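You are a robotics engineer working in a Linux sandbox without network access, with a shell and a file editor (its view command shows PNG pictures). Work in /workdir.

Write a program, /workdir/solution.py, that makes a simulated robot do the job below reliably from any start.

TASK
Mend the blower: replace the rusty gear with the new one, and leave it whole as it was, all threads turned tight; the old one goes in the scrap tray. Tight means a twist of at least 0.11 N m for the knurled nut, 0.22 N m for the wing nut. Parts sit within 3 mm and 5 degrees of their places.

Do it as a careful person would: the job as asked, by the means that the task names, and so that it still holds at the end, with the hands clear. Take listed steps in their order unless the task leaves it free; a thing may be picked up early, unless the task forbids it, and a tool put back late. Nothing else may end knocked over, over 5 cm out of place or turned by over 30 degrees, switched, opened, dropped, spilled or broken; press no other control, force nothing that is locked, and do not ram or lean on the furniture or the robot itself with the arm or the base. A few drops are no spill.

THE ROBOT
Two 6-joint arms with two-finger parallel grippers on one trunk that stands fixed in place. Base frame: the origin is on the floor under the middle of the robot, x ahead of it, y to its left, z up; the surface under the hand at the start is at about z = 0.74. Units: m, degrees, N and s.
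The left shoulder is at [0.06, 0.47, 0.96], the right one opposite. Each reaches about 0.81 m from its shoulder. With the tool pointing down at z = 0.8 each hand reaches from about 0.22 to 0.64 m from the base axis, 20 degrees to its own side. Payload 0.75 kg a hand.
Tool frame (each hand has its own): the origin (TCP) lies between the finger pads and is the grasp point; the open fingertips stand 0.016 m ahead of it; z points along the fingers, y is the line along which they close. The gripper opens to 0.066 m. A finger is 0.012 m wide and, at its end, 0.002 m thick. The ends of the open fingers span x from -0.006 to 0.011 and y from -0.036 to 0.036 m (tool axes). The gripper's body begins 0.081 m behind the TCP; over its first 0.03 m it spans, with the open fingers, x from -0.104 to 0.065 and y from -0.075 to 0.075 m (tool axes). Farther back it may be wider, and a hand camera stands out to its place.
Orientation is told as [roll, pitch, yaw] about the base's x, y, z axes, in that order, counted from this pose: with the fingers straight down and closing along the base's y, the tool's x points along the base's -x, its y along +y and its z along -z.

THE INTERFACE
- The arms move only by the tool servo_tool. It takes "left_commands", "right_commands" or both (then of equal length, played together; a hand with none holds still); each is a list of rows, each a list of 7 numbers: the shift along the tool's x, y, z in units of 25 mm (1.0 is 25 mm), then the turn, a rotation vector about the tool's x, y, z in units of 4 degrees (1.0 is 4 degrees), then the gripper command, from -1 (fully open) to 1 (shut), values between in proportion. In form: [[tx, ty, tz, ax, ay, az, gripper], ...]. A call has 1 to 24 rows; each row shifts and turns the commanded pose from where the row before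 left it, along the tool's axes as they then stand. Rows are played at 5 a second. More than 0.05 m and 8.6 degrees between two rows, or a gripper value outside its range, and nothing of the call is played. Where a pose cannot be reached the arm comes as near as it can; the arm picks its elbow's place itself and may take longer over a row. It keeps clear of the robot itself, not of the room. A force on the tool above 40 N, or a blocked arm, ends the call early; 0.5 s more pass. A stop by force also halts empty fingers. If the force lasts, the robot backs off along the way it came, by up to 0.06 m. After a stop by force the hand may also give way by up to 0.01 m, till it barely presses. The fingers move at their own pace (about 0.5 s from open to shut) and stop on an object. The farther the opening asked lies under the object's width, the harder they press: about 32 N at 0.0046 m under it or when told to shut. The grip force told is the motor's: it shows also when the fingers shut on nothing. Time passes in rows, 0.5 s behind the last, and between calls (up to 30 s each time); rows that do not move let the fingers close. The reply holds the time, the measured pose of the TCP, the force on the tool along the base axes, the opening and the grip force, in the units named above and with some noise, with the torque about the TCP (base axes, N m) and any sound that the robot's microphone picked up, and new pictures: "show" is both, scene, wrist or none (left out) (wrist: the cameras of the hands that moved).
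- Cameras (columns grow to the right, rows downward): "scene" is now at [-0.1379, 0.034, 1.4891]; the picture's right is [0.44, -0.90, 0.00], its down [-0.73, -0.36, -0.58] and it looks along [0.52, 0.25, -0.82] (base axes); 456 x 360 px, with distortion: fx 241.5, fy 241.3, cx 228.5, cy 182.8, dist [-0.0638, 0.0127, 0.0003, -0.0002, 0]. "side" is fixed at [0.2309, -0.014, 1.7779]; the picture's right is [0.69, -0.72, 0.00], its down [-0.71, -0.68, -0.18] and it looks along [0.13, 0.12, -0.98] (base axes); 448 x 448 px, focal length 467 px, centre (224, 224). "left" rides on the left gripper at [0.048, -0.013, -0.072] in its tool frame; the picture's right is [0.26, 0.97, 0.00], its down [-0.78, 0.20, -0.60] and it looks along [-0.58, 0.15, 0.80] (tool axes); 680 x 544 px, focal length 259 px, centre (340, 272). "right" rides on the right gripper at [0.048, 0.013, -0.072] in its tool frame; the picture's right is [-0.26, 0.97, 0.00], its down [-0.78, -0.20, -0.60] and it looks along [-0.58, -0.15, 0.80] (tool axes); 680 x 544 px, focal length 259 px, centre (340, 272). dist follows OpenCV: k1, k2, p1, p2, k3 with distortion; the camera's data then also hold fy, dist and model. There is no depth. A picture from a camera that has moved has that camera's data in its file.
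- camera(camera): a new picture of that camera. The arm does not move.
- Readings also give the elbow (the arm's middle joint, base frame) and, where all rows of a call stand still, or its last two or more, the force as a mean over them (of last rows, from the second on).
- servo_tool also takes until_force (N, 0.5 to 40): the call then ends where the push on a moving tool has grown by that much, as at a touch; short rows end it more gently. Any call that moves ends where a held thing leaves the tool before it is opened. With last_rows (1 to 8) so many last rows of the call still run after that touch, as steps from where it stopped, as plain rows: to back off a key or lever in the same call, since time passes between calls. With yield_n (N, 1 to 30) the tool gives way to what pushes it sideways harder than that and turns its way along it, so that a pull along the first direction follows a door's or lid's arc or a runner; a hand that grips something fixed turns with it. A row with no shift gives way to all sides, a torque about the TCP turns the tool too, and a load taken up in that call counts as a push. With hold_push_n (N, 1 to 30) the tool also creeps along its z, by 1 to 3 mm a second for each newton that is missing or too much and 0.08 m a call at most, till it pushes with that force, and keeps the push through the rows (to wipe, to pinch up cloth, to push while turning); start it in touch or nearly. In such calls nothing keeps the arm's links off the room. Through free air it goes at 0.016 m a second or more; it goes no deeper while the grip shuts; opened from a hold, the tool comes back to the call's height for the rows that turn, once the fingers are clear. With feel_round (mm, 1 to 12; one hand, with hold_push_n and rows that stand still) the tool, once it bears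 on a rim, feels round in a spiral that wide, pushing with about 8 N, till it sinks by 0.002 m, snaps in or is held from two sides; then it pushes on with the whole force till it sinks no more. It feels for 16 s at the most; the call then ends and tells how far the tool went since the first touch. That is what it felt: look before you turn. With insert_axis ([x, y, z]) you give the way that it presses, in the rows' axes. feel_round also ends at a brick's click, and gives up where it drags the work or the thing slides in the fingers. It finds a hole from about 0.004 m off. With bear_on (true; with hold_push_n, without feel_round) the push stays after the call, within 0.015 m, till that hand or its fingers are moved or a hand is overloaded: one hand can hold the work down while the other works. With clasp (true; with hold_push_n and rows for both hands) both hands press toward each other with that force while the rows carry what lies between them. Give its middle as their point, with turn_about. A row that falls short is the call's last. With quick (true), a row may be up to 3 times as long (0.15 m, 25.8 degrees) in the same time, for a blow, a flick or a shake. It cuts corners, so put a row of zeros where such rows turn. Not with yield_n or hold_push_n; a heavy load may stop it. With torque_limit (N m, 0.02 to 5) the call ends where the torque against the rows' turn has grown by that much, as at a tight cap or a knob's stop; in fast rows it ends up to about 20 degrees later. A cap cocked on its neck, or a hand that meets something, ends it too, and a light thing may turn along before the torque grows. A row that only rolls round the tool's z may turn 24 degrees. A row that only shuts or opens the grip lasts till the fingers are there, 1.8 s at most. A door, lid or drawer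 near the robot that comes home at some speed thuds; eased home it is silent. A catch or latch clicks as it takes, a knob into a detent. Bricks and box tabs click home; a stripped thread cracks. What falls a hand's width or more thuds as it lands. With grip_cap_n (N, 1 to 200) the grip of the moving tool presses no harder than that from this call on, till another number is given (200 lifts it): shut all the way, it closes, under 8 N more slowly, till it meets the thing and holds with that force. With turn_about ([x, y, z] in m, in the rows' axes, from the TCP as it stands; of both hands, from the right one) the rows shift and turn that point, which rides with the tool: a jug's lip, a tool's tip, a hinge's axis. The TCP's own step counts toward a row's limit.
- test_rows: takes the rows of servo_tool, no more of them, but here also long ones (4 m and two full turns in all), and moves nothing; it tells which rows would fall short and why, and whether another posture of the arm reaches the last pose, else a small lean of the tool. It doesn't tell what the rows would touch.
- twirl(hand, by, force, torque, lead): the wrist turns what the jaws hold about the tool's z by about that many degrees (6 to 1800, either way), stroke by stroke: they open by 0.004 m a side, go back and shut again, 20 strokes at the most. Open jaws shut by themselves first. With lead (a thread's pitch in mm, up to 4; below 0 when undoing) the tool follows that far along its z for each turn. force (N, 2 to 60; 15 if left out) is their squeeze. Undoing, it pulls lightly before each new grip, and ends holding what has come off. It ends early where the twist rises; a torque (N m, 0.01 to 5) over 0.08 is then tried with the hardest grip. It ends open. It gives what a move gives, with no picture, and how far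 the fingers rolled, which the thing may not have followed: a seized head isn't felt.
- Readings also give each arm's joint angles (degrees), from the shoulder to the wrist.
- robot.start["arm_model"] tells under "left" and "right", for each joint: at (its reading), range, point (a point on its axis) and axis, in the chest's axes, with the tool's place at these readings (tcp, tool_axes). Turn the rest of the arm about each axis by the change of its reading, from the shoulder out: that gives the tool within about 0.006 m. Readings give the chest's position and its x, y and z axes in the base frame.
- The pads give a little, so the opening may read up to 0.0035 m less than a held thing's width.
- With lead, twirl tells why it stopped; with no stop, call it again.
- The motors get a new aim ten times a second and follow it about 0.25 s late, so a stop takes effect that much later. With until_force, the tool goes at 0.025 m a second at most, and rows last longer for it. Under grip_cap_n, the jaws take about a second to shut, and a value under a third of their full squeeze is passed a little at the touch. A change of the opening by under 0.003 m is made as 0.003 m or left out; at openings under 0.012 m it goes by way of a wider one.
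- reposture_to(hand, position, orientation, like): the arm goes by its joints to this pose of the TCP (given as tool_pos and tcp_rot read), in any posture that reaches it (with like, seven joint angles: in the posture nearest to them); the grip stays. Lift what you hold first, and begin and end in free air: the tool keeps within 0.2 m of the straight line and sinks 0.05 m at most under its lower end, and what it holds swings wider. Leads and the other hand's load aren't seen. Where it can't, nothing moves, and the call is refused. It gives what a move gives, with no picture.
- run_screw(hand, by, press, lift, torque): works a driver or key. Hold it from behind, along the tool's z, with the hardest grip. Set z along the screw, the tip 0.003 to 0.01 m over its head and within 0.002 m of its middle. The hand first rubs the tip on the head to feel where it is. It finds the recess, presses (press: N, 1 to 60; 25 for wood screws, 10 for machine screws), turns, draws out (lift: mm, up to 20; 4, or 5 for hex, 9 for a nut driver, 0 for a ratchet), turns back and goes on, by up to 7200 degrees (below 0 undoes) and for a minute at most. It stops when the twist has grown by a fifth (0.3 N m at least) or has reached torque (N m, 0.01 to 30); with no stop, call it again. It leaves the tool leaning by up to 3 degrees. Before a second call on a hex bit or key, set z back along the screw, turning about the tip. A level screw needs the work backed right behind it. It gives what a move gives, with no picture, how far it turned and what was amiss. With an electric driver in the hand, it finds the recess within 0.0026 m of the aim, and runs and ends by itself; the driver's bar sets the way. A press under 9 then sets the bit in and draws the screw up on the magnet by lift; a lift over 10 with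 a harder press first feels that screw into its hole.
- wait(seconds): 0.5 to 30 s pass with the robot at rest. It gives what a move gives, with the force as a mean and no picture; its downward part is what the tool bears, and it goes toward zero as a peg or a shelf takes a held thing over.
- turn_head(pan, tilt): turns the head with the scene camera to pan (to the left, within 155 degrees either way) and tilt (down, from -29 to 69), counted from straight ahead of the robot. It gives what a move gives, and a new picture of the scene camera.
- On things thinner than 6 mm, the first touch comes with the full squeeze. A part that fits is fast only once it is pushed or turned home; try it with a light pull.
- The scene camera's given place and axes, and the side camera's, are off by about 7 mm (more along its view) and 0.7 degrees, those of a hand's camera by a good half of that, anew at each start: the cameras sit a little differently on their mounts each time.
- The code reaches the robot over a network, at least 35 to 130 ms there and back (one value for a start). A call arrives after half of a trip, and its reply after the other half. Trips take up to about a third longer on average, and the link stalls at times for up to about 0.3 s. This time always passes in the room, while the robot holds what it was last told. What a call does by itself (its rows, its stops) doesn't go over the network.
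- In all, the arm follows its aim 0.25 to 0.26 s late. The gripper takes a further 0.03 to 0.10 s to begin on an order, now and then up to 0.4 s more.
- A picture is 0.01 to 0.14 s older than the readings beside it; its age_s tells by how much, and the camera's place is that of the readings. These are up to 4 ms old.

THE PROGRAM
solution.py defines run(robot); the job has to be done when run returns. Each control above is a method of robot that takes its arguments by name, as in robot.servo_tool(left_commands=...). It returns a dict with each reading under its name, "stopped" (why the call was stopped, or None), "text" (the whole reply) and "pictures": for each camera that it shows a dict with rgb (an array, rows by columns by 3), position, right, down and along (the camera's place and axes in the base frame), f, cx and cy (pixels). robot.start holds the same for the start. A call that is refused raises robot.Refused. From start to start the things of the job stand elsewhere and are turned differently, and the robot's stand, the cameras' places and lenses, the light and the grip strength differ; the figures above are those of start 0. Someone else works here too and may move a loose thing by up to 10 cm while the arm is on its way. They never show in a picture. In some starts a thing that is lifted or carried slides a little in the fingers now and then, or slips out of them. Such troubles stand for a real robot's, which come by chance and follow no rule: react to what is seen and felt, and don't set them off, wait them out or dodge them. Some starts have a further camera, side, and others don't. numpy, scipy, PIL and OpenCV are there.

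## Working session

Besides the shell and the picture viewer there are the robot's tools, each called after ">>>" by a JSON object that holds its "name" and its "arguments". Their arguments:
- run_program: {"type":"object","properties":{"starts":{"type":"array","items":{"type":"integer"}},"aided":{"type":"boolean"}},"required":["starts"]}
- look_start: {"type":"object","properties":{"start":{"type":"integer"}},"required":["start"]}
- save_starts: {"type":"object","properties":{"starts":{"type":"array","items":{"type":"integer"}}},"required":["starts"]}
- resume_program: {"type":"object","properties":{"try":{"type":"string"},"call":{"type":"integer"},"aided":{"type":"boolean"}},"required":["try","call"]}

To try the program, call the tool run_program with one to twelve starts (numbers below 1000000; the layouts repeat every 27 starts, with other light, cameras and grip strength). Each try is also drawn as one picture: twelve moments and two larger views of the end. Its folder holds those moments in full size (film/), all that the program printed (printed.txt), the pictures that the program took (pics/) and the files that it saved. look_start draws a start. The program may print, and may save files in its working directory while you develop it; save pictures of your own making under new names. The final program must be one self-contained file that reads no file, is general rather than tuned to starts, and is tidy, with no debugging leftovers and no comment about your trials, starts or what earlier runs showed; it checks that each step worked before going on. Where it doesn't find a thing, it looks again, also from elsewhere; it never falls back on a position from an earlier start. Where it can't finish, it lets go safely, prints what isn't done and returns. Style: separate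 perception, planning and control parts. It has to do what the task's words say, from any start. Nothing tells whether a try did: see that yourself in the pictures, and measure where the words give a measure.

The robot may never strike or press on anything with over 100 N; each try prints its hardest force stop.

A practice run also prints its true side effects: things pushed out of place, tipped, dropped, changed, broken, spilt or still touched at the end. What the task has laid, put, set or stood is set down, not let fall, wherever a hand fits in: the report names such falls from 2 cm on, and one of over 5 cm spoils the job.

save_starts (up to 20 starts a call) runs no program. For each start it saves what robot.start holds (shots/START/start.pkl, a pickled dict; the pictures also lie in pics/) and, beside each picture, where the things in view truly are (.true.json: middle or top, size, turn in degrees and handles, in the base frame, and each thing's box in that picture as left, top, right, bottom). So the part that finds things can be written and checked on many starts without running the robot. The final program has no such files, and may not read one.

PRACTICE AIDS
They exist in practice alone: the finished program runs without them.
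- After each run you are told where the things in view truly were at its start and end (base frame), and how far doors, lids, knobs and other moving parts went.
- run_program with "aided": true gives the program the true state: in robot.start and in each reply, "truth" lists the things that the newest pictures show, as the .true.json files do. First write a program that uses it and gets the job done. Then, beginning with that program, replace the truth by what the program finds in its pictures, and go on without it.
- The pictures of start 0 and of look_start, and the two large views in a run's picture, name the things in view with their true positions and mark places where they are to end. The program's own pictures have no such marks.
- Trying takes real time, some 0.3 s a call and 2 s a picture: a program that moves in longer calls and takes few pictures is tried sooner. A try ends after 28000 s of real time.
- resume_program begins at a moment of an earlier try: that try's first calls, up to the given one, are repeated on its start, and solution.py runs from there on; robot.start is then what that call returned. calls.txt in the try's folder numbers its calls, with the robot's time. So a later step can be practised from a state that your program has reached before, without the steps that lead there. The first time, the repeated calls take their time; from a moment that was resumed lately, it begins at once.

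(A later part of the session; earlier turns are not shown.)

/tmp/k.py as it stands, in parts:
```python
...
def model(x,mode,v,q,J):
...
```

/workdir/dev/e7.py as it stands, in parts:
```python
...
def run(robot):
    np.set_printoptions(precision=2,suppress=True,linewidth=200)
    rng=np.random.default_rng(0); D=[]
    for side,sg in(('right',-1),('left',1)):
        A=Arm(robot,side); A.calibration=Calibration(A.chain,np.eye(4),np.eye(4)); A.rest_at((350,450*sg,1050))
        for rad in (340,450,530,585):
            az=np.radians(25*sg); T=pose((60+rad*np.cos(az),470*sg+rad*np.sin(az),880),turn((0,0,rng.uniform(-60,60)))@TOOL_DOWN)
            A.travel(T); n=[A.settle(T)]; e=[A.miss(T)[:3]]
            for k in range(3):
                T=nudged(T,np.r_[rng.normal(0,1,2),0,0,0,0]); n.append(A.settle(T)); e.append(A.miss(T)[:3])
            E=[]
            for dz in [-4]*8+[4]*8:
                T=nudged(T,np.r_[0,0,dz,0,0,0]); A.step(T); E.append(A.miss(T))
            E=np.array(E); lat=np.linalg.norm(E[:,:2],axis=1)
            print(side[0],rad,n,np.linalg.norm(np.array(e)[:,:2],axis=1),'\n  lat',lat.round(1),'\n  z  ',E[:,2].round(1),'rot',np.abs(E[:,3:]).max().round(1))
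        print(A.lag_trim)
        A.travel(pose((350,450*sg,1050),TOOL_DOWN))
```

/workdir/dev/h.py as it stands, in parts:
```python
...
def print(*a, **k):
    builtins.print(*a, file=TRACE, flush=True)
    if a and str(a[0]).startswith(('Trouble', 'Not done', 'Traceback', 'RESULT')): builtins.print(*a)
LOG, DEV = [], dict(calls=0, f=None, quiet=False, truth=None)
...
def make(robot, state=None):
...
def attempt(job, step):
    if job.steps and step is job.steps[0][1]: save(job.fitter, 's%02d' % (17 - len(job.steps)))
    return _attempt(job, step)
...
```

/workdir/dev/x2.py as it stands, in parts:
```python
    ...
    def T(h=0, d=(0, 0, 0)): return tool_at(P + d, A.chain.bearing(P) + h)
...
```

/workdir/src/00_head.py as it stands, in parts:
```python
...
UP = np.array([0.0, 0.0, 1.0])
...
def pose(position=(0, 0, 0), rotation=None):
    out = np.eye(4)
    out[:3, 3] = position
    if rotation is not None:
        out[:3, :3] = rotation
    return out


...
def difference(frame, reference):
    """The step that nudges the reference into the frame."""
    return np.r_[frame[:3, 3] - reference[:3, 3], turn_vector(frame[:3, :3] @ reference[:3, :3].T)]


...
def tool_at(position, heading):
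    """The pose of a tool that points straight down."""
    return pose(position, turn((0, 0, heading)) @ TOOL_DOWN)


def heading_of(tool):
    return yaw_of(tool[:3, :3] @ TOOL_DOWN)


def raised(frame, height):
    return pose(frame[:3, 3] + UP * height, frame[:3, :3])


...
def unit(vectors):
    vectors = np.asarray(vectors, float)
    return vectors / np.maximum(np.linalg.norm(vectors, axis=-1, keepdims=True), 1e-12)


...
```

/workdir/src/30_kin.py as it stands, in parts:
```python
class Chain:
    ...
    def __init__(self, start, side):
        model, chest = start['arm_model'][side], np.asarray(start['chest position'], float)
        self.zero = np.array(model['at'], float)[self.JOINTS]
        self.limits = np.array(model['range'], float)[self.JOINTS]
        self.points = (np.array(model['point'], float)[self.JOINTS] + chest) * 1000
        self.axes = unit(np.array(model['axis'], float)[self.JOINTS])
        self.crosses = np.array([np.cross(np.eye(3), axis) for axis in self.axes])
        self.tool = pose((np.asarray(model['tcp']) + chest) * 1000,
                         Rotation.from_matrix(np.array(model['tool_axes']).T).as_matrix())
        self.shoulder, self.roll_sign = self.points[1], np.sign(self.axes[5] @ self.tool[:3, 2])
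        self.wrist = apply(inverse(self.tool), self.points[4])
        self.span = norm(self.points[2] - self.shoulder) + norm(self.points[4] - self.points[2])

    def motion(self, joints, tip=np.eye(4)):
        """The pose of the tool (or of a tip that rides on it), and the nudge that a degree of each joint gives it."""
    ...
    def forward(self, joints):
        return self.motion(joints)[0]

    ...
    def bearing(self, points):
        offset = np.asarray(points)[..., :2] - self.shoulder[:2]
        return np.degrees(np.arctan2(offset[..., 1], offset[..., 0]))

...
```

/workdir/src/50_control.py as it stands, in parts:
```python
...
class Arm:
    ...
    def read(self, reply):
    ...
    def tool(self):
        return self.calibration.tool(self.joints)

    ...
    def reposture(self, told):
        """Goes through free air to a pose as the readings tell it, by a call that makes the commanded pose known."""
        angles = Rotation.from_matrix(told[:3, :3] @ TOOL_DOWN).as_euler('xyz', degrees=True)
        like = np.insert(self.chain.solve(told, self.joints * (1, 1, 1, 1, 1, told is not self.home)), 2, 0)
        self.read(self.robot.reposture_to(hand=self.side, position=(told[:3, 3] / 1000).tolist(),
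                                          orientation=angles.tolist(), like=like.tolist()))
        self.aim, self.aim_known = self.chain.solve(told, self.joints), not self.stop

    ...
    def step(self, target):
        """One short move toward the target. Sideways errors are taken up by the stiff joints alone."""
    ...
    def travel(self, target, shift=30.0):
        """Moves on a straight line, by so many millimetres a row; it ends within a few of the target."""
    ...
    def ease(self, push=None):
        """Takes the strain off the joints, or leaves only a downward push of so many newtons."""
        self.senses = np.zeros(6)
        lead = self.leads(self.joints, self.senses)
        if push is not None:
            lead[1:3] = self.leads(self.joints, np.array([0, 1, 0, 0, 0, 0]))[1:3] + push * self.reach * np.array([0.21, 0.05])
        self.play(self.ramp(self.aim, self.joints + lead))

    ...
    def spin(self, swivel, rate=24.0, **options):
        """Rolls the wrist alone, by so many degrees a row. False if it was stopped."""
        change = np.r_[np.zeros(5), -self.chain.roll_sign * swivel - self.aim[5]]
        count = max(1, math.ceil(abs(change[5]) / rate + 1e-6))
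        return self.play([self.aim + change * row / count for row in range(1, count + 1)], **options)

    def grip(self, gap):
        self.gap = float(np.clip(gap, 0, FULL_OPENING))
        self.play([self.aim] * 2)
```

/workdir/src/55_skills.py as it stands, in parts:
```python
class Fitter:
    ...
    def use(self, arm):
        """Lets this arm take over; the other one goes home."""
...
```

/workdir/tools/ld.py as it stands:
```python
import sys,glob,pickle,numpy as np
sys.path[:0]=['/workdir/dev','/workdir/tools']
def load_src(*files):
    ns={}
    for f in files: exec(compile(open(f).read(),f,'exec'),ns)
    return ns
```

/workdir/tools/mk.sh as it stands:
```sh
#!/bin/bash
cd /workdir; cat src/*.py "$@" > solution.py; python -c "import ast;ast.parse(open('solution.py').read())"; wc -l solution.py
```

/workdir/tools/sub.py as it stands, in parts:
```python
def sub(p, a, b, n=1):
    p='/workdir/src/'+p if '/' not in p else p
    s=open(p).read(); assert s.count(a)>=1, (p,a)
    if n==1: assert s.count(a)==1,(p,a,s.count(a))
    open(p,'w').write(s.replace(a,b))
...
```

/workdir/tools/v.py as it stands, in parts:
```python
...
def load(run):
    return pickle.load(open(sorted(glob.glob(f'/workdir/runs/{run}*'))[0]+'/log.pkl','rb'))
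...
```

```bash
cd /workdir; cat > /tmp/pl4.py <<'E'
import pickle,sys,numpy as np,glob
sys.path.insert(0,'tools'); from v import NS
ns=NS(); np.set_printoptions(precision=2,suppress=True,linewidth=250)
run=sys.argv[1]
P=pickle.load(open(f'runs/{run}/plays.pkl','rb')); d=pickle.load(open(sorted(glob.glob(f'runs/{run}/*.state'))[0],'rb'))
C={s:ns['Chain']({'arm_model':d['model'],'chest position':d['chest']},s) for s in('left','right')}
M=[];L=[]
for p in P:
    fr,sl=C[p['side']].motion(p['q']); M.append(np.degrees(sl[:3]).T@p['force']/1000+sl[3:].T@p['torque']); L.append(p['aims'][-1]-p['q'])
M=np.array(M);L=np.array(L)
ok=np.array([p['ok'] for p in P]); near=ok[1:]&ok[:-1]
k=[np.polyfit(np.diff(M[:,j])[near],np.diff(L[:,j])[near],1)[0] for j in range(6)]; print('deg per Nm',np.array(k))
O=L-M*k
X=[]
for p,o in zip(P,O):
    fr,sl=C[p['side']].motion(p['q']); X.append(sl@o)
X=np.array(X)
a,b=int(sys.argv[2]),int(sys.argv[3])
for p,o,x in zip(P,O,X):
    if a<=p['call']<=b and (len(sys.argv)<5 or p['by'][-3] in sys.argv[4:]): print(p['call'],p['by'][-4:-2],len(p['aims']),'sw %.0f'%p['q'][5],'off',o,'cart',x.round(1))
E
python /tmp/pl4.py 055_start16 0 800 leave_ears turn_nut rise
```

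```text
deg per Nm [-0.21 -0.19 -0.06 -0.19 -0.02 -3.64]
29 ['stroke', 'turn_nut'] 15 sw 169 off [ 0.17 -1.68 -0.36 -0.05 -0.04  0.91] cart [ 1.4 -3.8 16.9 -1.6 -1.4  0.7]
40 ['stroke', 'turn_nut'] 15 sw 169 off [ 0.1  -2.04 -0.02 -0.07 -0.35  0.54] cart [ 1.9 -3.3 18.4 -1.8 -1.6  0.4]
54 ['stroke', 'turn_nut'] 15 sw 169 off [-0.02 -1.81 -0.39 -0.02 -0.1   0.78] cart [ 2.9 -3.2 18.2 -1.7 -1.5  0.8]
60 ['stroke', 'turn_nut'] 15 sw 169 off [ 0.   -1.5  -0.31 -0.05 -0.04  0.77] cart [ 2.2 -2.5 15.1 -1.4 -1.2  0.7]
70 ['stroke', 'turn_nut'] 15 sw 169 off [ 0.02 -1.2  -0.18 -0.11  0.09  0.7 ] cart [ 1.4 -1.3 11.6 -0.9 -0.9  0.7]
76 ['stroke', 'turn_nut'] 15 sw 169 off [-0.02 -1.49 -0.13  0.06 -0.15  0.76] cart [ 1.8 -2.1 14.  -1.4 -1.1  0.8]
84 ['stroke', 'turn_nut'] 15 sw 169 off [ 0.03 -1.78 -0.53  0.01  0.03  0.89] cart [ 2.5 -3.6 18.6 -1.8 -1.5  0.9]
98 ['go_up', 'rise'] 4 sw 169 off [ 0.18 -2.22 -0.51 -0.09  0.07  0.13] cart [-0.  -2.1 22.5 -2.  -1.8 -0.1]
112 ['let_go', 'rise'] 5 sw 121 off [ 0.31 -1.71 -0.26  0.04  0.44  0.36] cart [ 3.3 -4.7 10.1 -0.9 -1.2  0.1]
115 ['go_up', 'rise'] 10 sw 121 off [ 0.33 -1.5  -0.67 -0.17  0.39  0.15] cart [ 1.1 -2.3 11.4 -0.9 -1.5 -0.2]
140 ['pull_off', 'rise'] 8 sw 35 off [ 0.01 -2.52 -0.6  -0.02  0.37  0.15] cart [ 2.3 -2.9 25.7 -2.1 -1.8  0.1]
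141 ['go_up', 'rise'] 3 sw 35 off [-0.13 -2.59 -0.57  0.14  0.47 -0.05] cart [ 2.  -1.4 26.1 -2.1 -1.6  0.1]
155 ['let_go', 'rise'] 5 sw 4 off [-0.08 -2.46  0.08  0.06  0.11 -0.15] cart [ 6.1 -1.9 17.6 -0.9 -2.1 -0. ]
175 ['fetch', 'rise'] 5 sw 2 off [ 0.03 -2.25 -0.1  -0.02  0.18  0.15] cart [ 7.1 -2.9 16.7 -0.8 -2.   0.1]
177 ['go_up', 'rise'] 9 sw 2 off [ 0.09 -2.22 -0.67  0.02  0.86  0.21] cart [ 1.9 -1.5 19.4 -0.7 -1.9  0.1]
518 ['pull_off', 'rise'] 5 sw 34 off [ 0.12 -0.47 -1.52 -0.02  1.11  0.11] cart [ 1.3 -3.2 12.1 -0.7 -0.6 -0. ]
533 ['let_go', 'rise'] 5 sw 3 off [ 0.13 -1.91 -0.59  0.02  0.64  0.03] cart [ 6.8 -3.7 16.  -0.7 -1.7 -0.1]
536 ['go_up', 'rise'] 8 sw 3 off [-0.17 -2.09 -0.71  0.09  0.58 -0.26] cart [ 3.6 -0.3 18.5 -0.9 -2.  -0.1]
548 ['stroke', 'turn_nut'] 10 sw 169 off [-0.01 -1.3  -0.22 -0.06 -0.21  0.33] cart [ 3.2 -2.8 12.2 -1.2 -1.3  0.3]
549 ['unscrew', 'leave_ears'] 1 sw 150 off [ 0.12 -1.05 -0.05 -0.04 -0.21 -0.66] cart [ 1.4 -2.7  9.3 -0.9 -0.9 -0.8]
556 ['stroke', 'turn_nut'] 10 sw 169 off [ 0.23 -1.4  -0.25 -0.05 -0.24  0.85] cart [ 2.  -4.5 13.2 -1.3 -1.4  0.6]
557 ['unscrew', 'leave_ears'] 1 sw 150 off [ 0.09 -1.25 -0.22 -0.03 -0.15 -0.62] cart [ 2.2 -3.2 11.8 -1.2 -1.2 -0.7]
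565 ['stroke', 'turn_nut'] 10 sw 169 off [ 0.13 -1.62 -0.65 -0.13  0.15  0.72] cart [ 3.6 -4.7 17.  -1.4 -1.6  0.5]
566 ['unscrew', 'leave_ears'] 1 sw 149 off [ 0.15 -1.11 -0.32 -0.07 -0.02 -0.26] cart [ 1.9 -3.4 11.  -1.  -1.1 -0.4]
574 ['stroke', 'turn_nut'] 10 sw 169 off [-0.08 -1.16 -0.57  0.05  0.08  0.9 ] cart [ 3.8 -3.1 12.7 -1.2 -1.1  1. ]
575 ['unscrew', 'leave_ears'] 1 sw 149 off [ 0.05 -1.28 -0.78 -0.11  0.08 -0.36] cart [ 4.3 -4.5 14.6 -1.4 -1.5 -0.5]
588 ['stroke', 'turn_nut'] 10 sw 169 off [ 0.27 -1.18 -0.6  -0.06 -0.01  1.01] cart [ 2.2 -5.3 13.  -1.2 -1.3  0.7]
589 ['unscrew', 'leave_ears'] 1 sw 149 off [ 0.18 -1.28 -0.69 -0.03  0.19 -0.45] cart [ 2.7 -4.8 14.3 -1.3 -1.3 -0.6]
600 ['stroke', 'turn_nut'] 10 sw 169 off [ 0.2  -1.39 -0.84 -0.06  0.27  0.86] cart [ 3.2 -5.5 15.9 -1.4 -1.4  0.6]
601 ['unscrew', 'leave_ears'] 1 sw 149 off [ 0.12 -1.2  -0.69 -0.06  0.17 -0.53] cart [ 3.1 -4.4 13.5 -1.2 -1.2 -0.7]
610 ['stroke', 'turn_nut'] 10 sw 169 off [ 0.09 -1.05 -0.79 -0.22  0.28  1.1 ] cart [ 3.6 -3.7 12.7 -1.  -1.2  0.9]
611 ['unscrew', 'leave_ears'] 1 sw 149 off [ 0.24 -1.38 -1.12 -0.15  0.33 -0.26] cart [ 4.1 -6.4 17.1 -1.5 -1.6 -0.6]
619 ['stroke', 'turn_nut'] 10 sw 169 off [ 0.35 -1.11 -0.71 -0.27  0.27  1.41] cart [ 1.9 -4.9 12.9 -0.9 -1.3  1. ]
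620 ['unscrew', 'leave_ears'] 1 sw 149 off [ 0.26 -1.44 -0.98  0.08  0.23 -0.37] cart [ 3.2 -6.8 17.  -1.6 -1.5 -0.6]
633 ['stroke', 'turn_nut'] 10 sw 169 off [ 0.21 -1.3  -1.31 -0.02  0.54  0.91] cart [ 4.  -6.7 17.4 -1.5 -1.5  0.7]
634 ['unscrew', 'leave_ears'] 1 sw 149 off [ 0.31 -1.42 -1.43 -0.04  0.5  -0.09] cart [ 4.2 -7.9 18.9 -1.7 -1.7 -0.4]
643 ['stroke', 'turn_nut'] 10 sw 169 off [ 0.17 -1.3  -1.05 -0.19  0.43  1.06] cart [ 3.9 -5.3 16.1 -1.2 -1.5  0.8]
644 ['unscrew', 'leave_ears'] 1 sw 149 off [ 0.3  -1.38 -1.22  0.11  0.25 -0.56] cart [ 3.7 -7.9 17.7 -1.8 -1.6 -0.8]
659 ['stroke', 'turn_nut'] 10 sw 169 off [ 0.33 -1.48 -1.16 -0.05  0.28  1.08] cart [ 3.7 -7.7 18.3 -1.7 -1.7  0.7]
678 ['stroke', 'turn_nut'] 8 sw 169 off [ 0.39 -0.65 -1.41 -0.02  0.63  0.48] cart [ 2.4 -7.1 12.4 -1.  -1.   0.1]
695 ['go_up', 'rise'] 4 sw 169 off [ 0.39 -0.93 -1.95 -0.01  0.78  0.42] cart [ 2.6 -7.3 17.8 -1.5 -1.5  0. ]
710 ['go_up', 'rise'] 4 sw -60 off [ 1.13 -0.12 -1.4   0.06 -0.03  1.04] cart [ 3.1 -9.7  6.9 -1.  -1.2 -0.1]
715 ['go_up', 'rise'] 4 sw 61 off [ 0.89 -0.78 -0.76  0.02 -0.2   0.88] cart [ 1.6 -7.   7.2 -1.1 -1.3 -0. ]
727 ['stroke', 'turn_nut'] 9 sw 169 off [ 0.19 -1.19 -3.55 -0.15  1.24  0.88] cart [  5.2 -11.6  30.2  -2.9  -1.9   0.7]
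728 ['unscrew', 'leave_ears'] 1 sw 149 off [ 0.24 -0.87 -3.4  -0.05  1.26 -0.19] cart [  3.9 -10.9  26.2  -2.6  -1.6  -0.4]
743 ['stroke', 'turn_nut'] 10 sw 169 off [ 0.08 -1.43 -2.99 -0.07  1.08  1.15] cart [ 5.1 -9.9 30.  -2.9 -1.7  1.1]
744 ['unscrew', 'leave_ears'] 1 sw 149 off [ 0.36 -1.24 -3.56  0.1   1.14 -0.3 ] cart [  3.3 -13.3  31.   -3.2  -1.8  -0.6]
755 ['stroke', 'turn_nut'] 10 sw 169 off [ 0.44 -0.89 -3.21 -0.13  1.18  1.26] cart [  2.1 -11.3  25.6  -2.4  -1.6   0.8]
756 ['unscrew', 'leave_ears'] 1 sw 149 off [ 0.53 -1.04 -2.91  0.06  0.76 -0.14] cart [  1.1 -12.5  25.4  -2.8  -1.6  -0.7]
764 ['stroke', 'turn_nut'] 10 sw 170 off [ 0.34 -0.73 -3.37 -0.22  1.16  0.39] cart [  3.4 -10.9  24.8  -2.4  -1.7   0. ]
765 ['unscrew', 'leave_ears'] 1 sw 150 off [ 0.39 -0.73 -3.77  0.02  1.26 -0.23] cart [  3.  -12.8  26.8  -2.8  -1.6  -0.6]
777 ['stroke', 'turn_nut'] 10 sw 169 off [ 0.48 -0.45 -3.43 -0.02  1.36  1.05] cart [  1.3 -11.4  22.3  -2.2  -1.3   0.6]
778 ['unscrew', 'leave_ears'] 1 sw 149 off [ 0.48 -0.85 -3.47 -0.08  1.07 -0.11] cart [  2.5 -12.9  26.5  -2.7  -1.7  -0.6]
789 ['stroke', 'turn_nut'] 10 sw 169 off [ 0.29 -0.61 -4.73 -0.2   1.93  1.58] cart [  5.6 -13.6  30.6  -2.8  -1.9   1.3]
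790 ['unscrew', 'leave_ears'] 1 sw 149 off [ 0.44 -0.22 -4.73 -0.05  1.76 -0.19] cart [  3.8 -14.5  26.6  -2.7  -1.7  -0.6]
799 ['stroke', 'turn_nut'] 10 sw 168 off [ 0.   -0.54 -3.85 -0.66  2.84  1.39] cart [ 5.5 -5.1 25.5 -1.  -1.3  1.3]
800 ['unscrew', 'leave_ears'] 1 sw 148 off [-0.03 -0.53 -4.25 -0.72  2.27 -0.2 ] cart [ 7.8 -8.1 27.5 -1.8 -1.9 -0.3]
```

```bash
cd /workdir; cat > dev/x2.py <<'E'
@guarded
def run(robot):
    f = make(robot); job = DEV['job']; job.attempt(job.steps[0][1]); A = f.arms[0]; f.use(A)
    P = A.chain.shoulder * (1, 1, 0) + (480, -200, 960)
    def T(h=0, d=(0, 0, 0)): return tool_at(P + d, A.chain.bearing(P) + h)
    def probe(label):
        X = []
        for d in ((-40, 20, 40), (40, -20, -40), (-30, -30, 0), (30, 30, 0)):
            A.travel(T(0, d)); A.travel(T()); X.append(difference(A.chain.forward(A.aim), A.told))
        print('RESULT', label, np.mean(X, 0).round(1))
    A.travel(T()); A.reposture(A.told); probe('start')
    def H(z): return tool_at(P + UP * z, heading_of(A.tool))
    for k in range(2):
        for i in range(10):
            A.travel(H(22), 12); A.spin(-47); A.travel(H(0), 8); A.ease(); A.spin(170); A.spin(150)
        probe('cycles')
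    A.reposture(A.told); probe('resync')
    for k in range(2):
        for i in range(10):
            A.travel(H(22), 12); A.travel(H(0), 8); A.ease()
        probe('no spins')
    A.reposture(A.told); probe('resync')
    for k in range(2):
        for i in range(10):
            A.spin(-47); A.spin(170); A.spin(150)
        probe('only spins')
    A.reposture(A.told); probe('resync')
    for k in range(2):
        for i in range(20):
            A.grip(26); A.step(raised(A.tool, 2 * (-1) ** i))
        probe('steps')
E
tools/mk.sh dev/h.py dev/x2.py
```

```text
2434 solution.py
```

>>> {"name": "run_program", "arguments": {"starts": [16]}}

```text
start 16: the program ran to its end; ended at 596 s after 434 calls; force stops 0; side effects: none; picture: runs/061_start16/film.png
truly, at the start (base frame, m): blower housing middle [0.367, 0.015, 0.81], turned -109.0 degrees; new gear middle [0.394, 0.238, 0.757], turned -130.0 degrees; crank wheel middle [0.387, 0.072, 0.836], turned -109.0 degrees; gear bridge middle [0.377, 0.042, 0.83], turned -109.0 degrees; crank middle [0.351, 0.084, 0.886], turned 161.0 degrees; knurled nut middle [0.387, 0.072, 0.879], turned -109.0 degrees; wing nut middle [0.402, 0.115, 0.846], turned -109.0 degrees; wing nut middle [0.351, -0.032, 0.846], turned -109.0 degrees; rusty gear middle [0.374, 0.034, 0.808], turned -109.0 degrees; tray top [0.371, -0.244, 0.744], turned -74.0 degrees; scrap tray middle [0.371, -0.244, 0.754], turned -74.0 degrees
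truly, at the end (base frame, m): blower housing middle [0.367, 0.015, 0.81], turned -109.0 degrees; new gear middle [0.394, 0.238, 0.757], turned -130.0 degrees; crank wheel middle [0.387, 0.072, 0.836], turned -109.0 degrees; gear bridge middle [0.377, 0.042, 0.83], turned -109.0 degrees; crank middle [0.351, 0.084, 0.886], turned 161.0 degrees; knurled nut middle [0.387, 0.072, 0.879], turned -109.0 degrees; wing nut middle [0.402, 0.115, 0.846], turned -109.0 degrees; wing nut middle [0.351, -0.032, 0.846], turned -109.0 degrees; rusty gear middle [0.374, 0.034, 0.808], turned -109.0 degrees; tray top [0.371, -0.244, 0.744], turned -74.0 degrees; blower leaflet middle [0.662, 0.054, 0.873], turned -89.0 degrees; scrap tray middle [0.371, -0.244, 0.754], turned -74.0 degrees
RESULT start [ 1.5 -1.6 14.9 -0.7 -1.8  0. ]
RESULT cycles [ 2.4 -5.5 16.8 -0.7 -1.8 -0.6]
RESULT cycles [ 3.9 -9.6 15.2 -0.7 -1.7 -0.8]
RESULT resync [ 0.2 -0.  15.  -0.9 -1.8 -0. ]
RESULT no spins [ 0.4 -1.1 15.1 -1.1 -1.8 -0. ]
RESULT no spins [-0.1  1.3 16.2 -0.9 -1.8  0. ]
RESULT resync [ 0.1 -0.9 15.1 -0.9 -1.7 -0. ]
RESULT only spins [ 4.1 -4.4 15.9 -0.9 -1.7  0.1]
RESULT only spins [ 5.4 -8.3 15.6 -0.9 -1.6  0.2]
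RESULT resync [ 2.1 -1.2 15.7 -0.8 -1.9  0. ]
RESULT steps [ 2.  -0.2 14.8 -0.8 -1.8  0. ]
RESULT steps [ 1.6 -0.7 15.4 -0.8 -1.7 -0.2]
```

```bash
cd /workdir; python - <<'E'
import pickle,sys,numpy as np,glob
sys.path.insert(0,'tools'); from v import NS
ns=NS(); np.set_printoptions(precision=3,suppress=True,linewidth=250)
for s in (0,2,4,16,20):
    st=pickle.load(open(f'shots/{s}/start.pkl','rb'))
    for side in('left','right'):
        C=ns['Chain'](st,side); I=ns['inverse'](C.tool)
        print(s,side,ns['apply'](I,C.points[5]),I[:3,:3]@C.axes[5],C.wrist)
E
```

```text
0 left [ -0.093  -0.048 -95.007] [-0.001  0.    -1.   ] [  -0.083   -0.06  -199.714]
0 right [  0.027  -0.084 -95.004] [0.001 0.    1.   ] [  -0.003   -0.059 -199.81 ]
2 left [  0.041   0.022 -95.005] [-0.001  0.    -1.   ] [  -0.043    0.019 -199.712]
2 right [ -0.002  -0.046 -95.007] [0.001 0.    1.   ] [  -0.053    0.002 -199.715]
4 left [  0.051  -0.03  -95.005] [-0.001  0.    -1.   ] [  -0.042   -0.081 -199.811]
4 right [  0.011   0.064 -95.011] [0.001 0.    1.   ] [  -0.115    0.002 -199.722]
16 left [  0.056   0.031 -95.005] [-0.001 -0.    -1.   ] [  -0.04    -0.042 -199.813]
16 right [  0.003   0.02  -95.003] [0.001 0.    1.   ] [  -0.042   -0.019 -199.807]
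20 left [  0.017   0.046 -95.005] [-0.001 -0.    -1.   ] [  -0.102    0.077 -199.712]
20 right [ -0.008   0.05  -95.01 ] [0.001 0.    1.   ] [  -0.144    0.081 -199.822]
```

```bash
cd /workdir; cp -r src old/src_w11; python - <<'E'
from tools.sub import *
E
cat tools/sub.py; PYTHONPATH=tools python - <<'E'
from sub import *
sub('30_kin',"""        self.axes = unit(np.array(model['axis'], float)[self.JOINTS])
        self.crosses = np.array([np.cross(np.eye(3), axis) for axis in self.axes])
        self.tool = pose((np.asarray(model['tcp']) + chest) * 1000,
                         Rotation.from_matrix(np.array(model['tool_axes']).T).as_matrix())
        self.shoulder, self.roll_sign = self.points[1], np.sign(self.axes[5] @ self.tool[:3, 2])
""","""        self.axes = unit(np.array(model['axis'], float)[self.JOINTS])
        self.tool = pose((np.asarray(model['tcp']) + chest) * 1000,
                         Rotation.from_matrix(np.array(model['tool_axes']).T).as_matrix())
        self.shoulder, self.roll_sign = self.points[1], np.sign(self.axes[5] @ self.tool[:3, 2])
        self.points[5], self.axes[5] = self.tool[:3, 3], self.roll_sign * self.tool[:3, 2]
        self.crosses = np.array([np.cross(np.eye(3), axis) for axis in self.axes])
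""")
E
python - <<'E'
import re
s=open('/workdir/dev/x2.py').read()
a=s.index("    A.reposture(A.told); probe('resync')\n    for k in range(2):\n        for i in range(10):\n            A.travel(H(22), 12); A.travel(H(0)")
open('/workdir/dev/x2.py','w').write(s[:a].replace('for k in range(2)','for k in range(3)'))
E
tools/mk.sh dev/h.py dev/x2.py
```

```text
def sub(p, a, b, n=1):
    p='/workdir/src/'+p if '/' not in p else p
    s=open(p).read(); assert s.count(a)>=1, (p,a)
    if n==1: assert s.count(a)==1,(p,a,s.count(a))
    open(p,'w').write(s.replace(a,b))
def between(p, a, b, new):
    p='/workdir/src/'+p if '/' not in p else p
    s=open(p).read(); i=s.index(a); j=s.index(b,i+1) if b else len(s)
    open(p,'w').write(s[:i]+new+s[j:])
2419 solution.pyTraceback (most recent call last):
  File "<stdin>", line 2, in <module>
  File "/workdir/tools/sub.py", line 3, in sub
    s=open(p).read(); assert s.count(a)>=1, (p,a)
      ~~~~^^^
FileNotFoundError: [Errno 2] No such file or directory: '/workdir/src/30_kin'
```

>>> {"name": "run_program", "arguments": {"starts": [16]}}

```text
start 16: the program ran to its end; ended at 365 s after 227 calls; force stops 0; side effects: none; picture: runs/062_start16/film.png
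truly, at the start (base frame, m): blower housing middle [0.367, 0.015, 0.81], turned -109.0 degrees; new gear middle [0.394, 0.238, 0.757], turned -130.0 degrees; crank wheel middle [0.387, 0.072, 0.836], turned -109.0 degrees; gear bridge middle [0.377, 0.042, 0.83], turned -109.0 degrees; crank middle [0.351, 0.084, 0.886], turned 161.0 degrees; knurled nut middle [0.387, 0.072, 0.879], turned -109.0 degrees; wing nut middle [0.402, 0.115, 0.846], turned -109.0 degrees; wing nut middle [0.351, -0.032, 0.846], turned -109.0 degrees; rusty gear middle [0.374, 0.034, 0.808], turned -109.0 degrees; tray top [0.371, -0.244, 0.744], turned -74.0 degrees; scrap tray middle [0.371, -0.244, 0.754], turned -74.0 degrees
truly, at the end (base frame, m): blower housing middle [0.367, 0.015, 0.81], turned -109.0 degrees; new gear middle [0.394, 0.238, 0.757], turned -130.0 degrees; crank wheel middle [0.387, 0.072, 0.836], turned -109.0 degrees; gear bridge middle [0.377, 0.042, 0.83], turned -109.0 degrees; crank middle [0.351, 0.084, 0.886], turned 161.0 degrees; knurled nut middle [0.387, 0.072, 0.879], turned -109.0 degrees; wing nut middle [0.402, 0.115, 0.846], turned -109.0 degrees; wing nut middle [0.351, -0.032, 0.846], turned -109.0 degrees; rusty gear middle [0.374, 0.034, 0.808], turned -109.0 degrees; tray top [0.371, -0.244, 0.744], turned -74.0 degrees; blower leaflet middle [0.662, 0.054, 0.873], turned -89.0 degrees; scrap tray middle [0.371, -0.244, 0.754], turned -74.0 degrees
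RESULT start [ 1.4 -1.5 14.9 -0.8 -1.8  0.1]
RESULT cycles [ 2.  -4.2 16.9 -0.8 -1.8 -0. ]
RESULT cycles [ 4.  -7.2 14.6 -0.8 -1.7 -0.4]
RESULT cycles [  8.5 -12.5  15.2  -0.8  -1.8  -0.7]
```

```bash
cd /workdir; sed -i "s#p='/workdir/src/'+p if '/' not in p else p#p='/workdir/src/'+p.removesuffix('.py')+'.py' if '/' not in p else p#" tools/sub.py; PYTHONPATH=tools python - <<'E'
from sub import *
sub('30_kin',"""        self.axes = unit(np.array(model['axis'], float)[self.JOINTS])
        self.crosses = np.array([np.cross(np.eye(3), axis) for axis in self.axes])
        self.tool = pose((np.asarray(model['tcp']) + chest) * 1000,
                         Rotation.from_matrix(np.array(model['tool_axes']).T).as_matrix())
        self.shoulder, self.roll_sign = self.points[1], np.sign(self.axes[5] @ self.tool[:3, 2])
""","""        self.axes = unit(np.array(model['axis'], float)[self.JOINTS])
        self.tool = pose((np.asarray(model['tcp']) + chest) * 1000,
                         Rotation.from_matrix(np.array(model['tool_axes']).T).as_matrix())
        self.shoulder, self.roll_sign = self.points[1], np.sign(self.axes[5] @ self.tool[:3, 2])
        self.points[5], self.axes[5] = self.tool[:3, 3], self.roll_sign * self.tool[:3, 2]
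        self.crosses = np.array([np.cross(np.eye(3), axis) for axis in self.axes])
""")
E
tools/mk.sh dev/h.py dev/x2.py; grep -c "self.points\[5\], self.axes\[5\]" solution.py
```

```text
2420 solution.py
1
```

>>> {"name": "run_program", "arguments": {"starts": [16]}}

```text
start 16: the program ran to its end; ended at 357 s after 227 calls; force stops 0; side effects: none; picture: runs/063_start16/film.png
truly, at the start (base frame, m): blower housing middle [0.367, 0.015, 0.81], turned -109.0 degrees; new gear middle [0.394, 0.238, 0.757], turned -130.0 degrees; crank wheel middle [0.387, 0.072, 0.836], turned -109.0 degrees; gear bridge middle [0.377, 0.042, 0.83], turned -109.0 degrees; crank middle [0.351, 0.084, 0.886], turned 161.0 degrees; knurled nut middle [0.387, 0.072, 0.879], turned -109.0 degrees; wing nut middle [0.402, 0.115, 0.846], turned -109.0 degrees; wing nut middle [0.351, -0.032, 0.846], turned -109.0 degrees; rusty gear middle [0.374, 0.034, 0.808], turned -109.0 degrees; tray top [0.371, -0.244, 0.744], turned -74.0 degrees; scrap tray middle [0.371, -0.244, 0.754], turned -74.0 degrees
truly, at the end (base frame, m): blower housing middle [0.367, 0.015, 0.81], turned -109.0 degrees; new gear middle [0.394, 0.238, 0.757], turned -130.0 degrees; crank wheel middle [0.387, 0.072, 0.836], turned -109.0 degrees; gear bridge middle [0.377, 0.042, 0.83], turned -109.0 degrees; crank middle [0.351, 0.084, 0.886], turned 161.0 degrees; knurled nut middle [0.387, 0.072, 0.879], turned -109.0 degrees; wing nut middle [0.402, 0.115, 0.846], turned -109.0 degrees; wing nut middle [0.351, -0.032, 0.846], turned -109.0 degrees; rusty gear middle [0.374, 0.034, 0.808], turned -109.0 degrees; tray top [0.371, -0.244, 0.744], turned -74.0 degrees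; blower leaflet middle [0.662, 0.054, 0.873], turned -89.0 degrees; scrap tray middle [0.371, -0.244, 0.754], turned -74.0 degrees
RESULT start [ 1.4 -1.5 14.9 -0.7 -1.7  0. ]
RESULT cycles [ 0.7 -0.4 17.1 -0.7 -1.9 -0.1]
RESULT cycles [-0.7 -0.8 17.1 -0.6 -1.8 -0.6]
RESULT cycles [ 1.2 -1.5 15.8 -0.7 -1.8 -0.8]
```

```bash
cd /workdir; cat src/20_percept.py; python tools/v.py 057_start0 81 82 85 88 91 94 raw sc=530 cols=3
```

```text
# ======================================================================================
# Perception
# ======================================================================================

def tones_of(colours):
    """The two hue figures and the log brightness of colours."""
    logs = np.log(np.asarray(colours, np.float32) + 6.0)
    brightness = np.log(np.mean(colours, axis=-1) + 1.0)
    return np.stack([logs[..., 0] - logs[..., 1], logs[..., 2] - logs[..., 1], brightness], axis=-1)


def table_tones(rgb):
    """How the table top looks in this picture; all other colours are judged against it."""
    tones = tones_of(cv2.blur(rgb, (5, 5))[::5, ::5]).reshape(-1, 3)
    tones, middle = tones[tones[:, 2] > math.log(35)], np.r_[TABLE_HUE, math.log(100)]
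    for radius in (0.14, 0.11, 0.08, 0.06, 0.05):
        near = np.linalg.norm(tones[:, :2] - middle[:2], axis=1) < radius
        if near.sum() > 60:
            middle = np.median(tones[near], axis=0)
    return middle


class Picture:
    """A picture with its lens; points are given in the camera's frame (right, down, along)."""

    def __init__(self, data):
        self.rgb = np.asarray(data['rgb'])[..., :3].astype(np.float32)
        self.focal = np.array([data['f'], data.get('fy', data['f'])], float)
        self.centre = np.array([data['cx'], data['cy']], float) - 0.5
        self.radial = np.asarray(data.get('dist', np.zeros(5)), float)[:2]
        axes = Rotation.from_matrix(np.array([data['right'], data['down'], data['along']], float).T)
        self.told = pose(np.asarray(data['position'], float) * 1000, axes.as_matrix())
        self.table, self.blurred = table_tones(self.rgb), cv2.GaussianBlur(self.rgb, (0, 0), 0.8)
        self.unblank()

    def project(self, points):
        flat = points[..., :2] / np.maximum(points[..., 2:], 1e-3)
        if self.radial.any():
            square = np.minimum((flat ** 2).sum(axis=-1, keepdims=True), 2.5)
            flat = flat * (1 + self.radial[0] * square + self.radial[1] * square ** 2)
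        return flat * self.focal + self.centre

    def rays(self, pixels):
        seen = flat = (np.asarray(pixels, float) - self.centre) / self.focal
        for _ in range(6 if self.radial.any() else 0):
            square = (flat ** 2).sum(axis=-1, keepdims=True)
            flat = seen / (1 + self.radial[0] * square + self.radial[1] * square ** 2)
        return unit(np.concatenate([flat, np.ones_like(flat[..., :1])], axis=-1))

    def inside(self, pixels, margin=0):
        height, width = self.rgb.shape[:2]
        return ((pixels >= margin) & (pixels <= np.array([width, height]) - 1 - margin)).all(axis=-1)

    def sample(self, pixels, image=None):
        """Values of the image at a two-dimensional array of pixels."""
        pixels = pixels.astype(np.float32)
        return cv2.remap(self.rgb if image is None else image, pixels[..., 0], pixels[..., 1],
                         cv2.INTER_LINEAR, borderMode=cv2.BORDER_REPLICATE)

    def likeness(self, colours, material):
        """From 0 to 1: how well colours suit a material. The hue of overexposed ones tells little."""
        look, tones = LOOKS[material], tones_of(colours) - self.table
        stray = ((tones[..., :2] - look[..., :2]) ** 2).sum(axis=-1) / look[..., 2] ** 2
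        stray = stray / np.where(colours.max(axis=-1) > 245, 9, 1)
        excess = tones[..., 2] - np.clip(tones[..., 2], np.log(look[..., 3]), np.log(look[..., 4]))
        return np.exp(-0.5 * (stray + (excess / 0.2) ** 2))

    def blank(self, bodies, least=0.0):
        """Leaves out of later matches the bare table, and what these bodies cover if it has the least likeness to them."""
        height, width = self.rgb.shape[:2]
        grid = np.stack(np.meshgrid(np.arange(2, width, 5), np.arange(2, height, 5)), axis=-1)
        distance, material, _ = cast(bodies, np.zeros(3), self.rays(grid.reshape(-1, 2)))
        self.blanked, self.maps = np.zeros((height, width), bool), {}
        self.bare = self.likeness(self.blurred, MATERIAL['table'])
        for kind in np.unique(material[np.isfinite(distance)]):
            covered = cv2.dilate((material == kind).reshape(grid.shape[:2]).astype(np.uint8), np.ones((3, 3)))
            covered = cv2.resize(covered, (width, height), interpolation=cv2.INTER_NEAREST) > 0
            self.blanked[covered] |= self.likeness(self.blurred[covered], kind) >= least

    def unblank(self):
        self.blanked, self.bare, self.maps = False, 0.0, {}

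    def shows(self, material, points, beyond=0.15):
        """The likeness to a material at the places where points appear; beyond, where they do not."""
        if material not in self.maps:
            self.maps[material] = np.where(self.blanked, beyond, self.likeness(self.blurred, material) * (1 - self.bare))
        pixels = self.project(points)
        inside = self.inside(pixels) & (points[..., 2] > 5)
        column, row = np.moveaxis((pixels * inside[..., None]).round().astype(int), -1, 0)
        return np.where(inside, self.maps[material][row, column], beyond)


EDGE_VARIANCE = 6.0
Edges = namedtuple('Edges', 'index points pixels normals weights sides')

# A fitted pose with its information, the share and the length of the edges that were found, and that share for holes alone.
Fit = namedtuple('Fit', 'pose information support length holes')


def visible_edges(picture, shape, frame, others):
    """The edges of a shape that should show clearly, with the materials to both sides of each."""
    eye = np.zeros(3)
    points, steps = shape.edges(inverse(frame)[:3, 3])
    ahead = apply(frame, points)
    pixels = picture.project(ahead)
    along = picture.project(apply(frame, points + steps / 2)) - picture.project(apply(frame, points - steps / 2))
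    length = np.linalg.norm(along, axis=1)
    index = np.flatnonzero((ahead[:, 2] > 10) & picture.inside(pixels, 4) & (length > 0.15))
    bodies = [(shape, frame)] + list(others)
    distance = cast(bodies, eye, unit(ahead[index]))[0]
    index = index[distance > np.linalg.norm(ahead[index], axis=1) - 0.6]
    normals = unit(along[index])[:, ::-1] * (1, -1)
    across = pixels[index, None] + normals[:, None] * np.array([-3.0, -1.0, 1.0, 3.0])[:, None]
    _, material, facing = cast(bodies, eye, picture.rays(across.reshape(-1, 2)))
    material, facing = material.reshape(-1, 4), facing.reshape(-1, 4, 3)
    change = np.where(material[:, 1:] != material[:, :-1], 1.0,
                      0.4 * ((facing[:, 1:] * facing[:, :-1]).sum(axis=2) < 0.8))
    weights = change[:, 1] * (1 - 0.7 * change[:, 0]) * (1 - 0.7 * change[:, 2]) * np.minimum(length[index], 4)
    weights[(material == MATERIAL['unknown']).any(axis=1)] = 0
    keep = weights > 0
    index = index[keep]
    return Edges(index, points[index], pixels[index], normals[keep], weights[keep], material[keep, 1:3])


def find_edges(picture, edges, pixels, span):
    """Searches across each edge for the colour step that suits it; gives its offset and a confidence."""
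    reach = int(2 * span) + 6
    offsets = np.arange(-reach, reach + 1) * 0.5
    line = pixels[:, None] + edges.normals[:, None] * offsets[:, None]
    aside = (edges.normals[:, ::-1] * (0.8, -0.8))[:, None]
    profile = (picture.sample(line - aside) + picture.sample(line) + picture.sample(line + aside)) / 3
    slope = cv2.filter2D(profile, -1, np.array([[-0.5, -1, -0.9, 0, 0.9, 1, 0.5]], np.float32) / 4.4)
    strength = np.linalg.norm(slope, axis=2)
    middle, before, after = strength[:, 5:-5], strength[:, 4:-6], strength[:, 6:-4]
    low, high = profile[:, 1:-9], profile[:, 9:-1]
    suits = (picture.likeness(low, edges.sides[:, :1]) + 0.1) * (picture.likeness(high, edges.sides[:, 1:]) + 0.1)
    contrast = middle / (4 + 0.06 * (low + high).mean(axis=2))
    score = ((middle >= before) & (middle > after)) * suits * contrast ** 2 / (0.3 + contrast ** 2)
    best = (score * np.sqrt(contrast) * np.exp(-0.7 * (offsets[5:-5] / span) ** 2)).argmax(axis=1)
    pick = np.arange(len(best)), best
    bend = np.minimum(before[pick] + after[pick] - 2 * middle[pick], -1e-6)
    fine = np.clip(0.5 * (before[pick] - after[pick]) / bend, -0.5, 0.5)
    return offsets[5:-5][best] + 0.5 * fine, np.minimum(score[pick], 1.0)


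def edge_slopes(picture, edges, frame):
    """How far each edge moves across itself in the picture for each component of a nudge."""
    ahead = apply(frame, edges.points)
    flat = edges.normals * picture.focal
    shift = np.c_[flat, -(flat * ahead[:, :2]).sum(axis=1) / ahead[:, 2]] / ahead[:, 2:]
    return np.c_[shift, np.radians(np.cross(ahead - frame[:3, 3], shift))]


def fit_shape(picture, shape, frame, prior, others=(), riders=(), spans=(6, 4, 2.5, 2), centre=None):
    """Moves a shape (its pose in the camera's frame) until its edges lie on those of the picture.

    prior is the 6 x 6 information on a nudge away from centre. others hide it, as do riders, which move with it.
    """
    centre = frame if centre is None else centre
    edges = None
    for span in spans:
        if edges is None or np.abs(picture.project(apply(frame, edges.points)) - edges.pixels).max() > 1.5:
            edges = visible_edges(picture, shape, frame, list(others) + [(s, frame @ f) for s, f in riders])
        if len(edges.index) < 8:
            return Fit(frame, np.zeros((6, 6)), 0.0, 0.0, 0.0)
        seen_at = picture.project(apply(frame, edges.points))
        offsets, confidence = find_edges(picture, edges, seen_at, span)
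        for scale in np.array([0.6, 0.4, 0.3, 0.22, 0.22]) * span:
            miss = offsets - ((picture.project(apply(frame, edges.points)) - seen_at) * edges.normals).sum(axis=1)
            weights = edges.weights * confidence / (1 + (miss / scale) ** 2) ** 2 / EDGE_VARIANCE
            slopes = edge_slopes(picture, edges, frame)
            information = slopes.T @ (slopes * weights[:, None])
            pull = slopes.T @ (weights * miss) - prior @ difference(frame, centre)
            frame = nudged(frame, np.linalg.solve(information + prior * (1 + scale ** 2), pull))
    found = edges.weights * (confidence > 0.15) * (np.abs(miss) < 0.9)
    at_hole = (edges.sides == MATERIAL['hole']).any(axis=1)
    return Fit(frame, information, found.sum() / edges.weights.sum(), found.sum(),
               (found[at_hole].sum() + 3) / (edges.weights[at_hole].sum() + 3))


def square_angle(picture, frame):
    """How far the square on top of the crank wheel is turned against this pose of it; 0 if it does not show clearly."""
    angles = np.arange(-45, 45, 1.5)
    side = np.stack(np.meshgrid(np.arange(6, 9.9, 0.3), np.linspace(-5.5, 5.5, 12), WHEEL_HEIGHT, indexing='ij'), axis=-1)
    points = np.array([apply(frame @ upright(0, 0, 0, angle + quarter), side[:, :, 0])
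                       for angle in angles for quarter in (0, 90, 180, 270)])
    lines = np.log(picture.sample(picture.project(points).reshape(-1, 12, 2)).mean(axis=2) + 10).mean(axis=1)
    lines = lines.reshape(len(angles), 4, -1)
    scores = np.abs(lines[..., 2:] - lines[..., :-2]).max(axis=2).sum(axis=1)
    return angles[scores.argmax()] if scores.max() > 2.1 * np.median(scores) else 0.0


def spread(shift, angle, axes=np.eye(3)):
    """The information of independent errors along and about the given axes."""
    sigma = np.r_[np.broadcast_to(shift, 3), np.broadcast_to(angle, 3)]
    both = np.kron(np.eye(2), axes[:3, :3])
    return both @ np.diag(sigma ** -2.0) @ both.T


def stencil(picture, bodies, others, cells=40):
    """Points on the bodies and just round them, each with a material and a weight for or against it."""
    corners = np.vstack([apply(frame, shape.corners) for shape, frame in bodies])
    pixels = picture.project(corners[corners[:, 2] > 5]) if (corners[:, 2] > 5).any() else np.zeros((1, 2))
    low, high = np.clip([pixels.min(axis=0), pixels.max(axis=0)], 0, picture.rgb.shape[1::-1])
    step = max(math.sqrt(np.prod(high - low)) / cells, 0.7)
    grid = np.stack(np.meshgrid(*[np.arange(a - 3 * step, b + 3 * step, step) for a, b in zip(low, high)]), axis=-1)
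    rays = picture.rays(grid.reshape(-1, 2))
    distance, material, _ = cast(bodies, np.zeros(3), rays)
    own = np.isfinite(distance)
    if not own.any():
        return np.zeros((0, 3)), np.zeros(0, int), np.zeros(0)
    gap, nearest = distance_transform_edt(~own.reshape(grid.shape[:2]), return_indices=True)
    nearest = np.ravel_multi_index(nearest, grid.shape[:2]).ravel()
    distance, material = distance[nearest], material[nearest]
    cover, covering, _ = cast(others, np.zeros(3), rays)
    keep = (gap.ravel() < 3.1) & (cover > distance) & (LOOKS[material, 2] < 1) & (own | (covering != material))
    keep &= picture.inside(grid.reshape(-1, 2))
    weights = np.zeros(len(rays))
    for kind in np.unique(material[keep & own]):
        group = keep & own & (material == kind)
        weights[group] = group.sum() ** -0.5
    weights /= max(weights.sum(), 1e-9)
    weights[keep & ~own] = -0.8 / max((keep & ~own).sum(), 1)
    return rays[keep] * distance[keep, None], material[keep], weights[keep]


def stencil_scores(picture, points, material, weights, shifts):
    """How well a stencil's materials show at each of these shifts of it, up to 1."""
    return sum((picture.shows(kind, points[material == kind] + shifts[:, None]) @ weights[material == kind]
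                for kind in np.unique(material)), np.zeros(len(shifts)))


def best_match(picture, bodies, others, frames, shifts, cells=40):
    """Tries the bodies (placed in each frame) at all shifts; gives the best score and its frame."""
    best = (-1.0, frames[0])
    for frame in frames:
        sample = stencil(picture, [(shape, frame @ place) for shape, place in bodies], others, cells)
        if len(sample[0]) < 20:
            continue
        tried = shifts
        if len(shifts) > 300:
            tried = shifts[np.argsort(-stencil_scores(picture, *(column[::7] for column in sample), shifts))[:150]]
        values = stencil_scores(picture, *sample, tried)
        if values.max() > best[0]:
            best = (float(values.max()), pose(frame[:3, 3] + tried[values.argmax()], frame[:3, :3]))
    return best


def lattice(reach, step):
    """Points at regular steps within the given reach along each axis."""
    axes = [np.arange(-(extent // step), extent // step + 1) * step for extent in reach]
    return np.stack(np.meshgrid(*axes), axis=-1).reshape(-1, len(reach))
```

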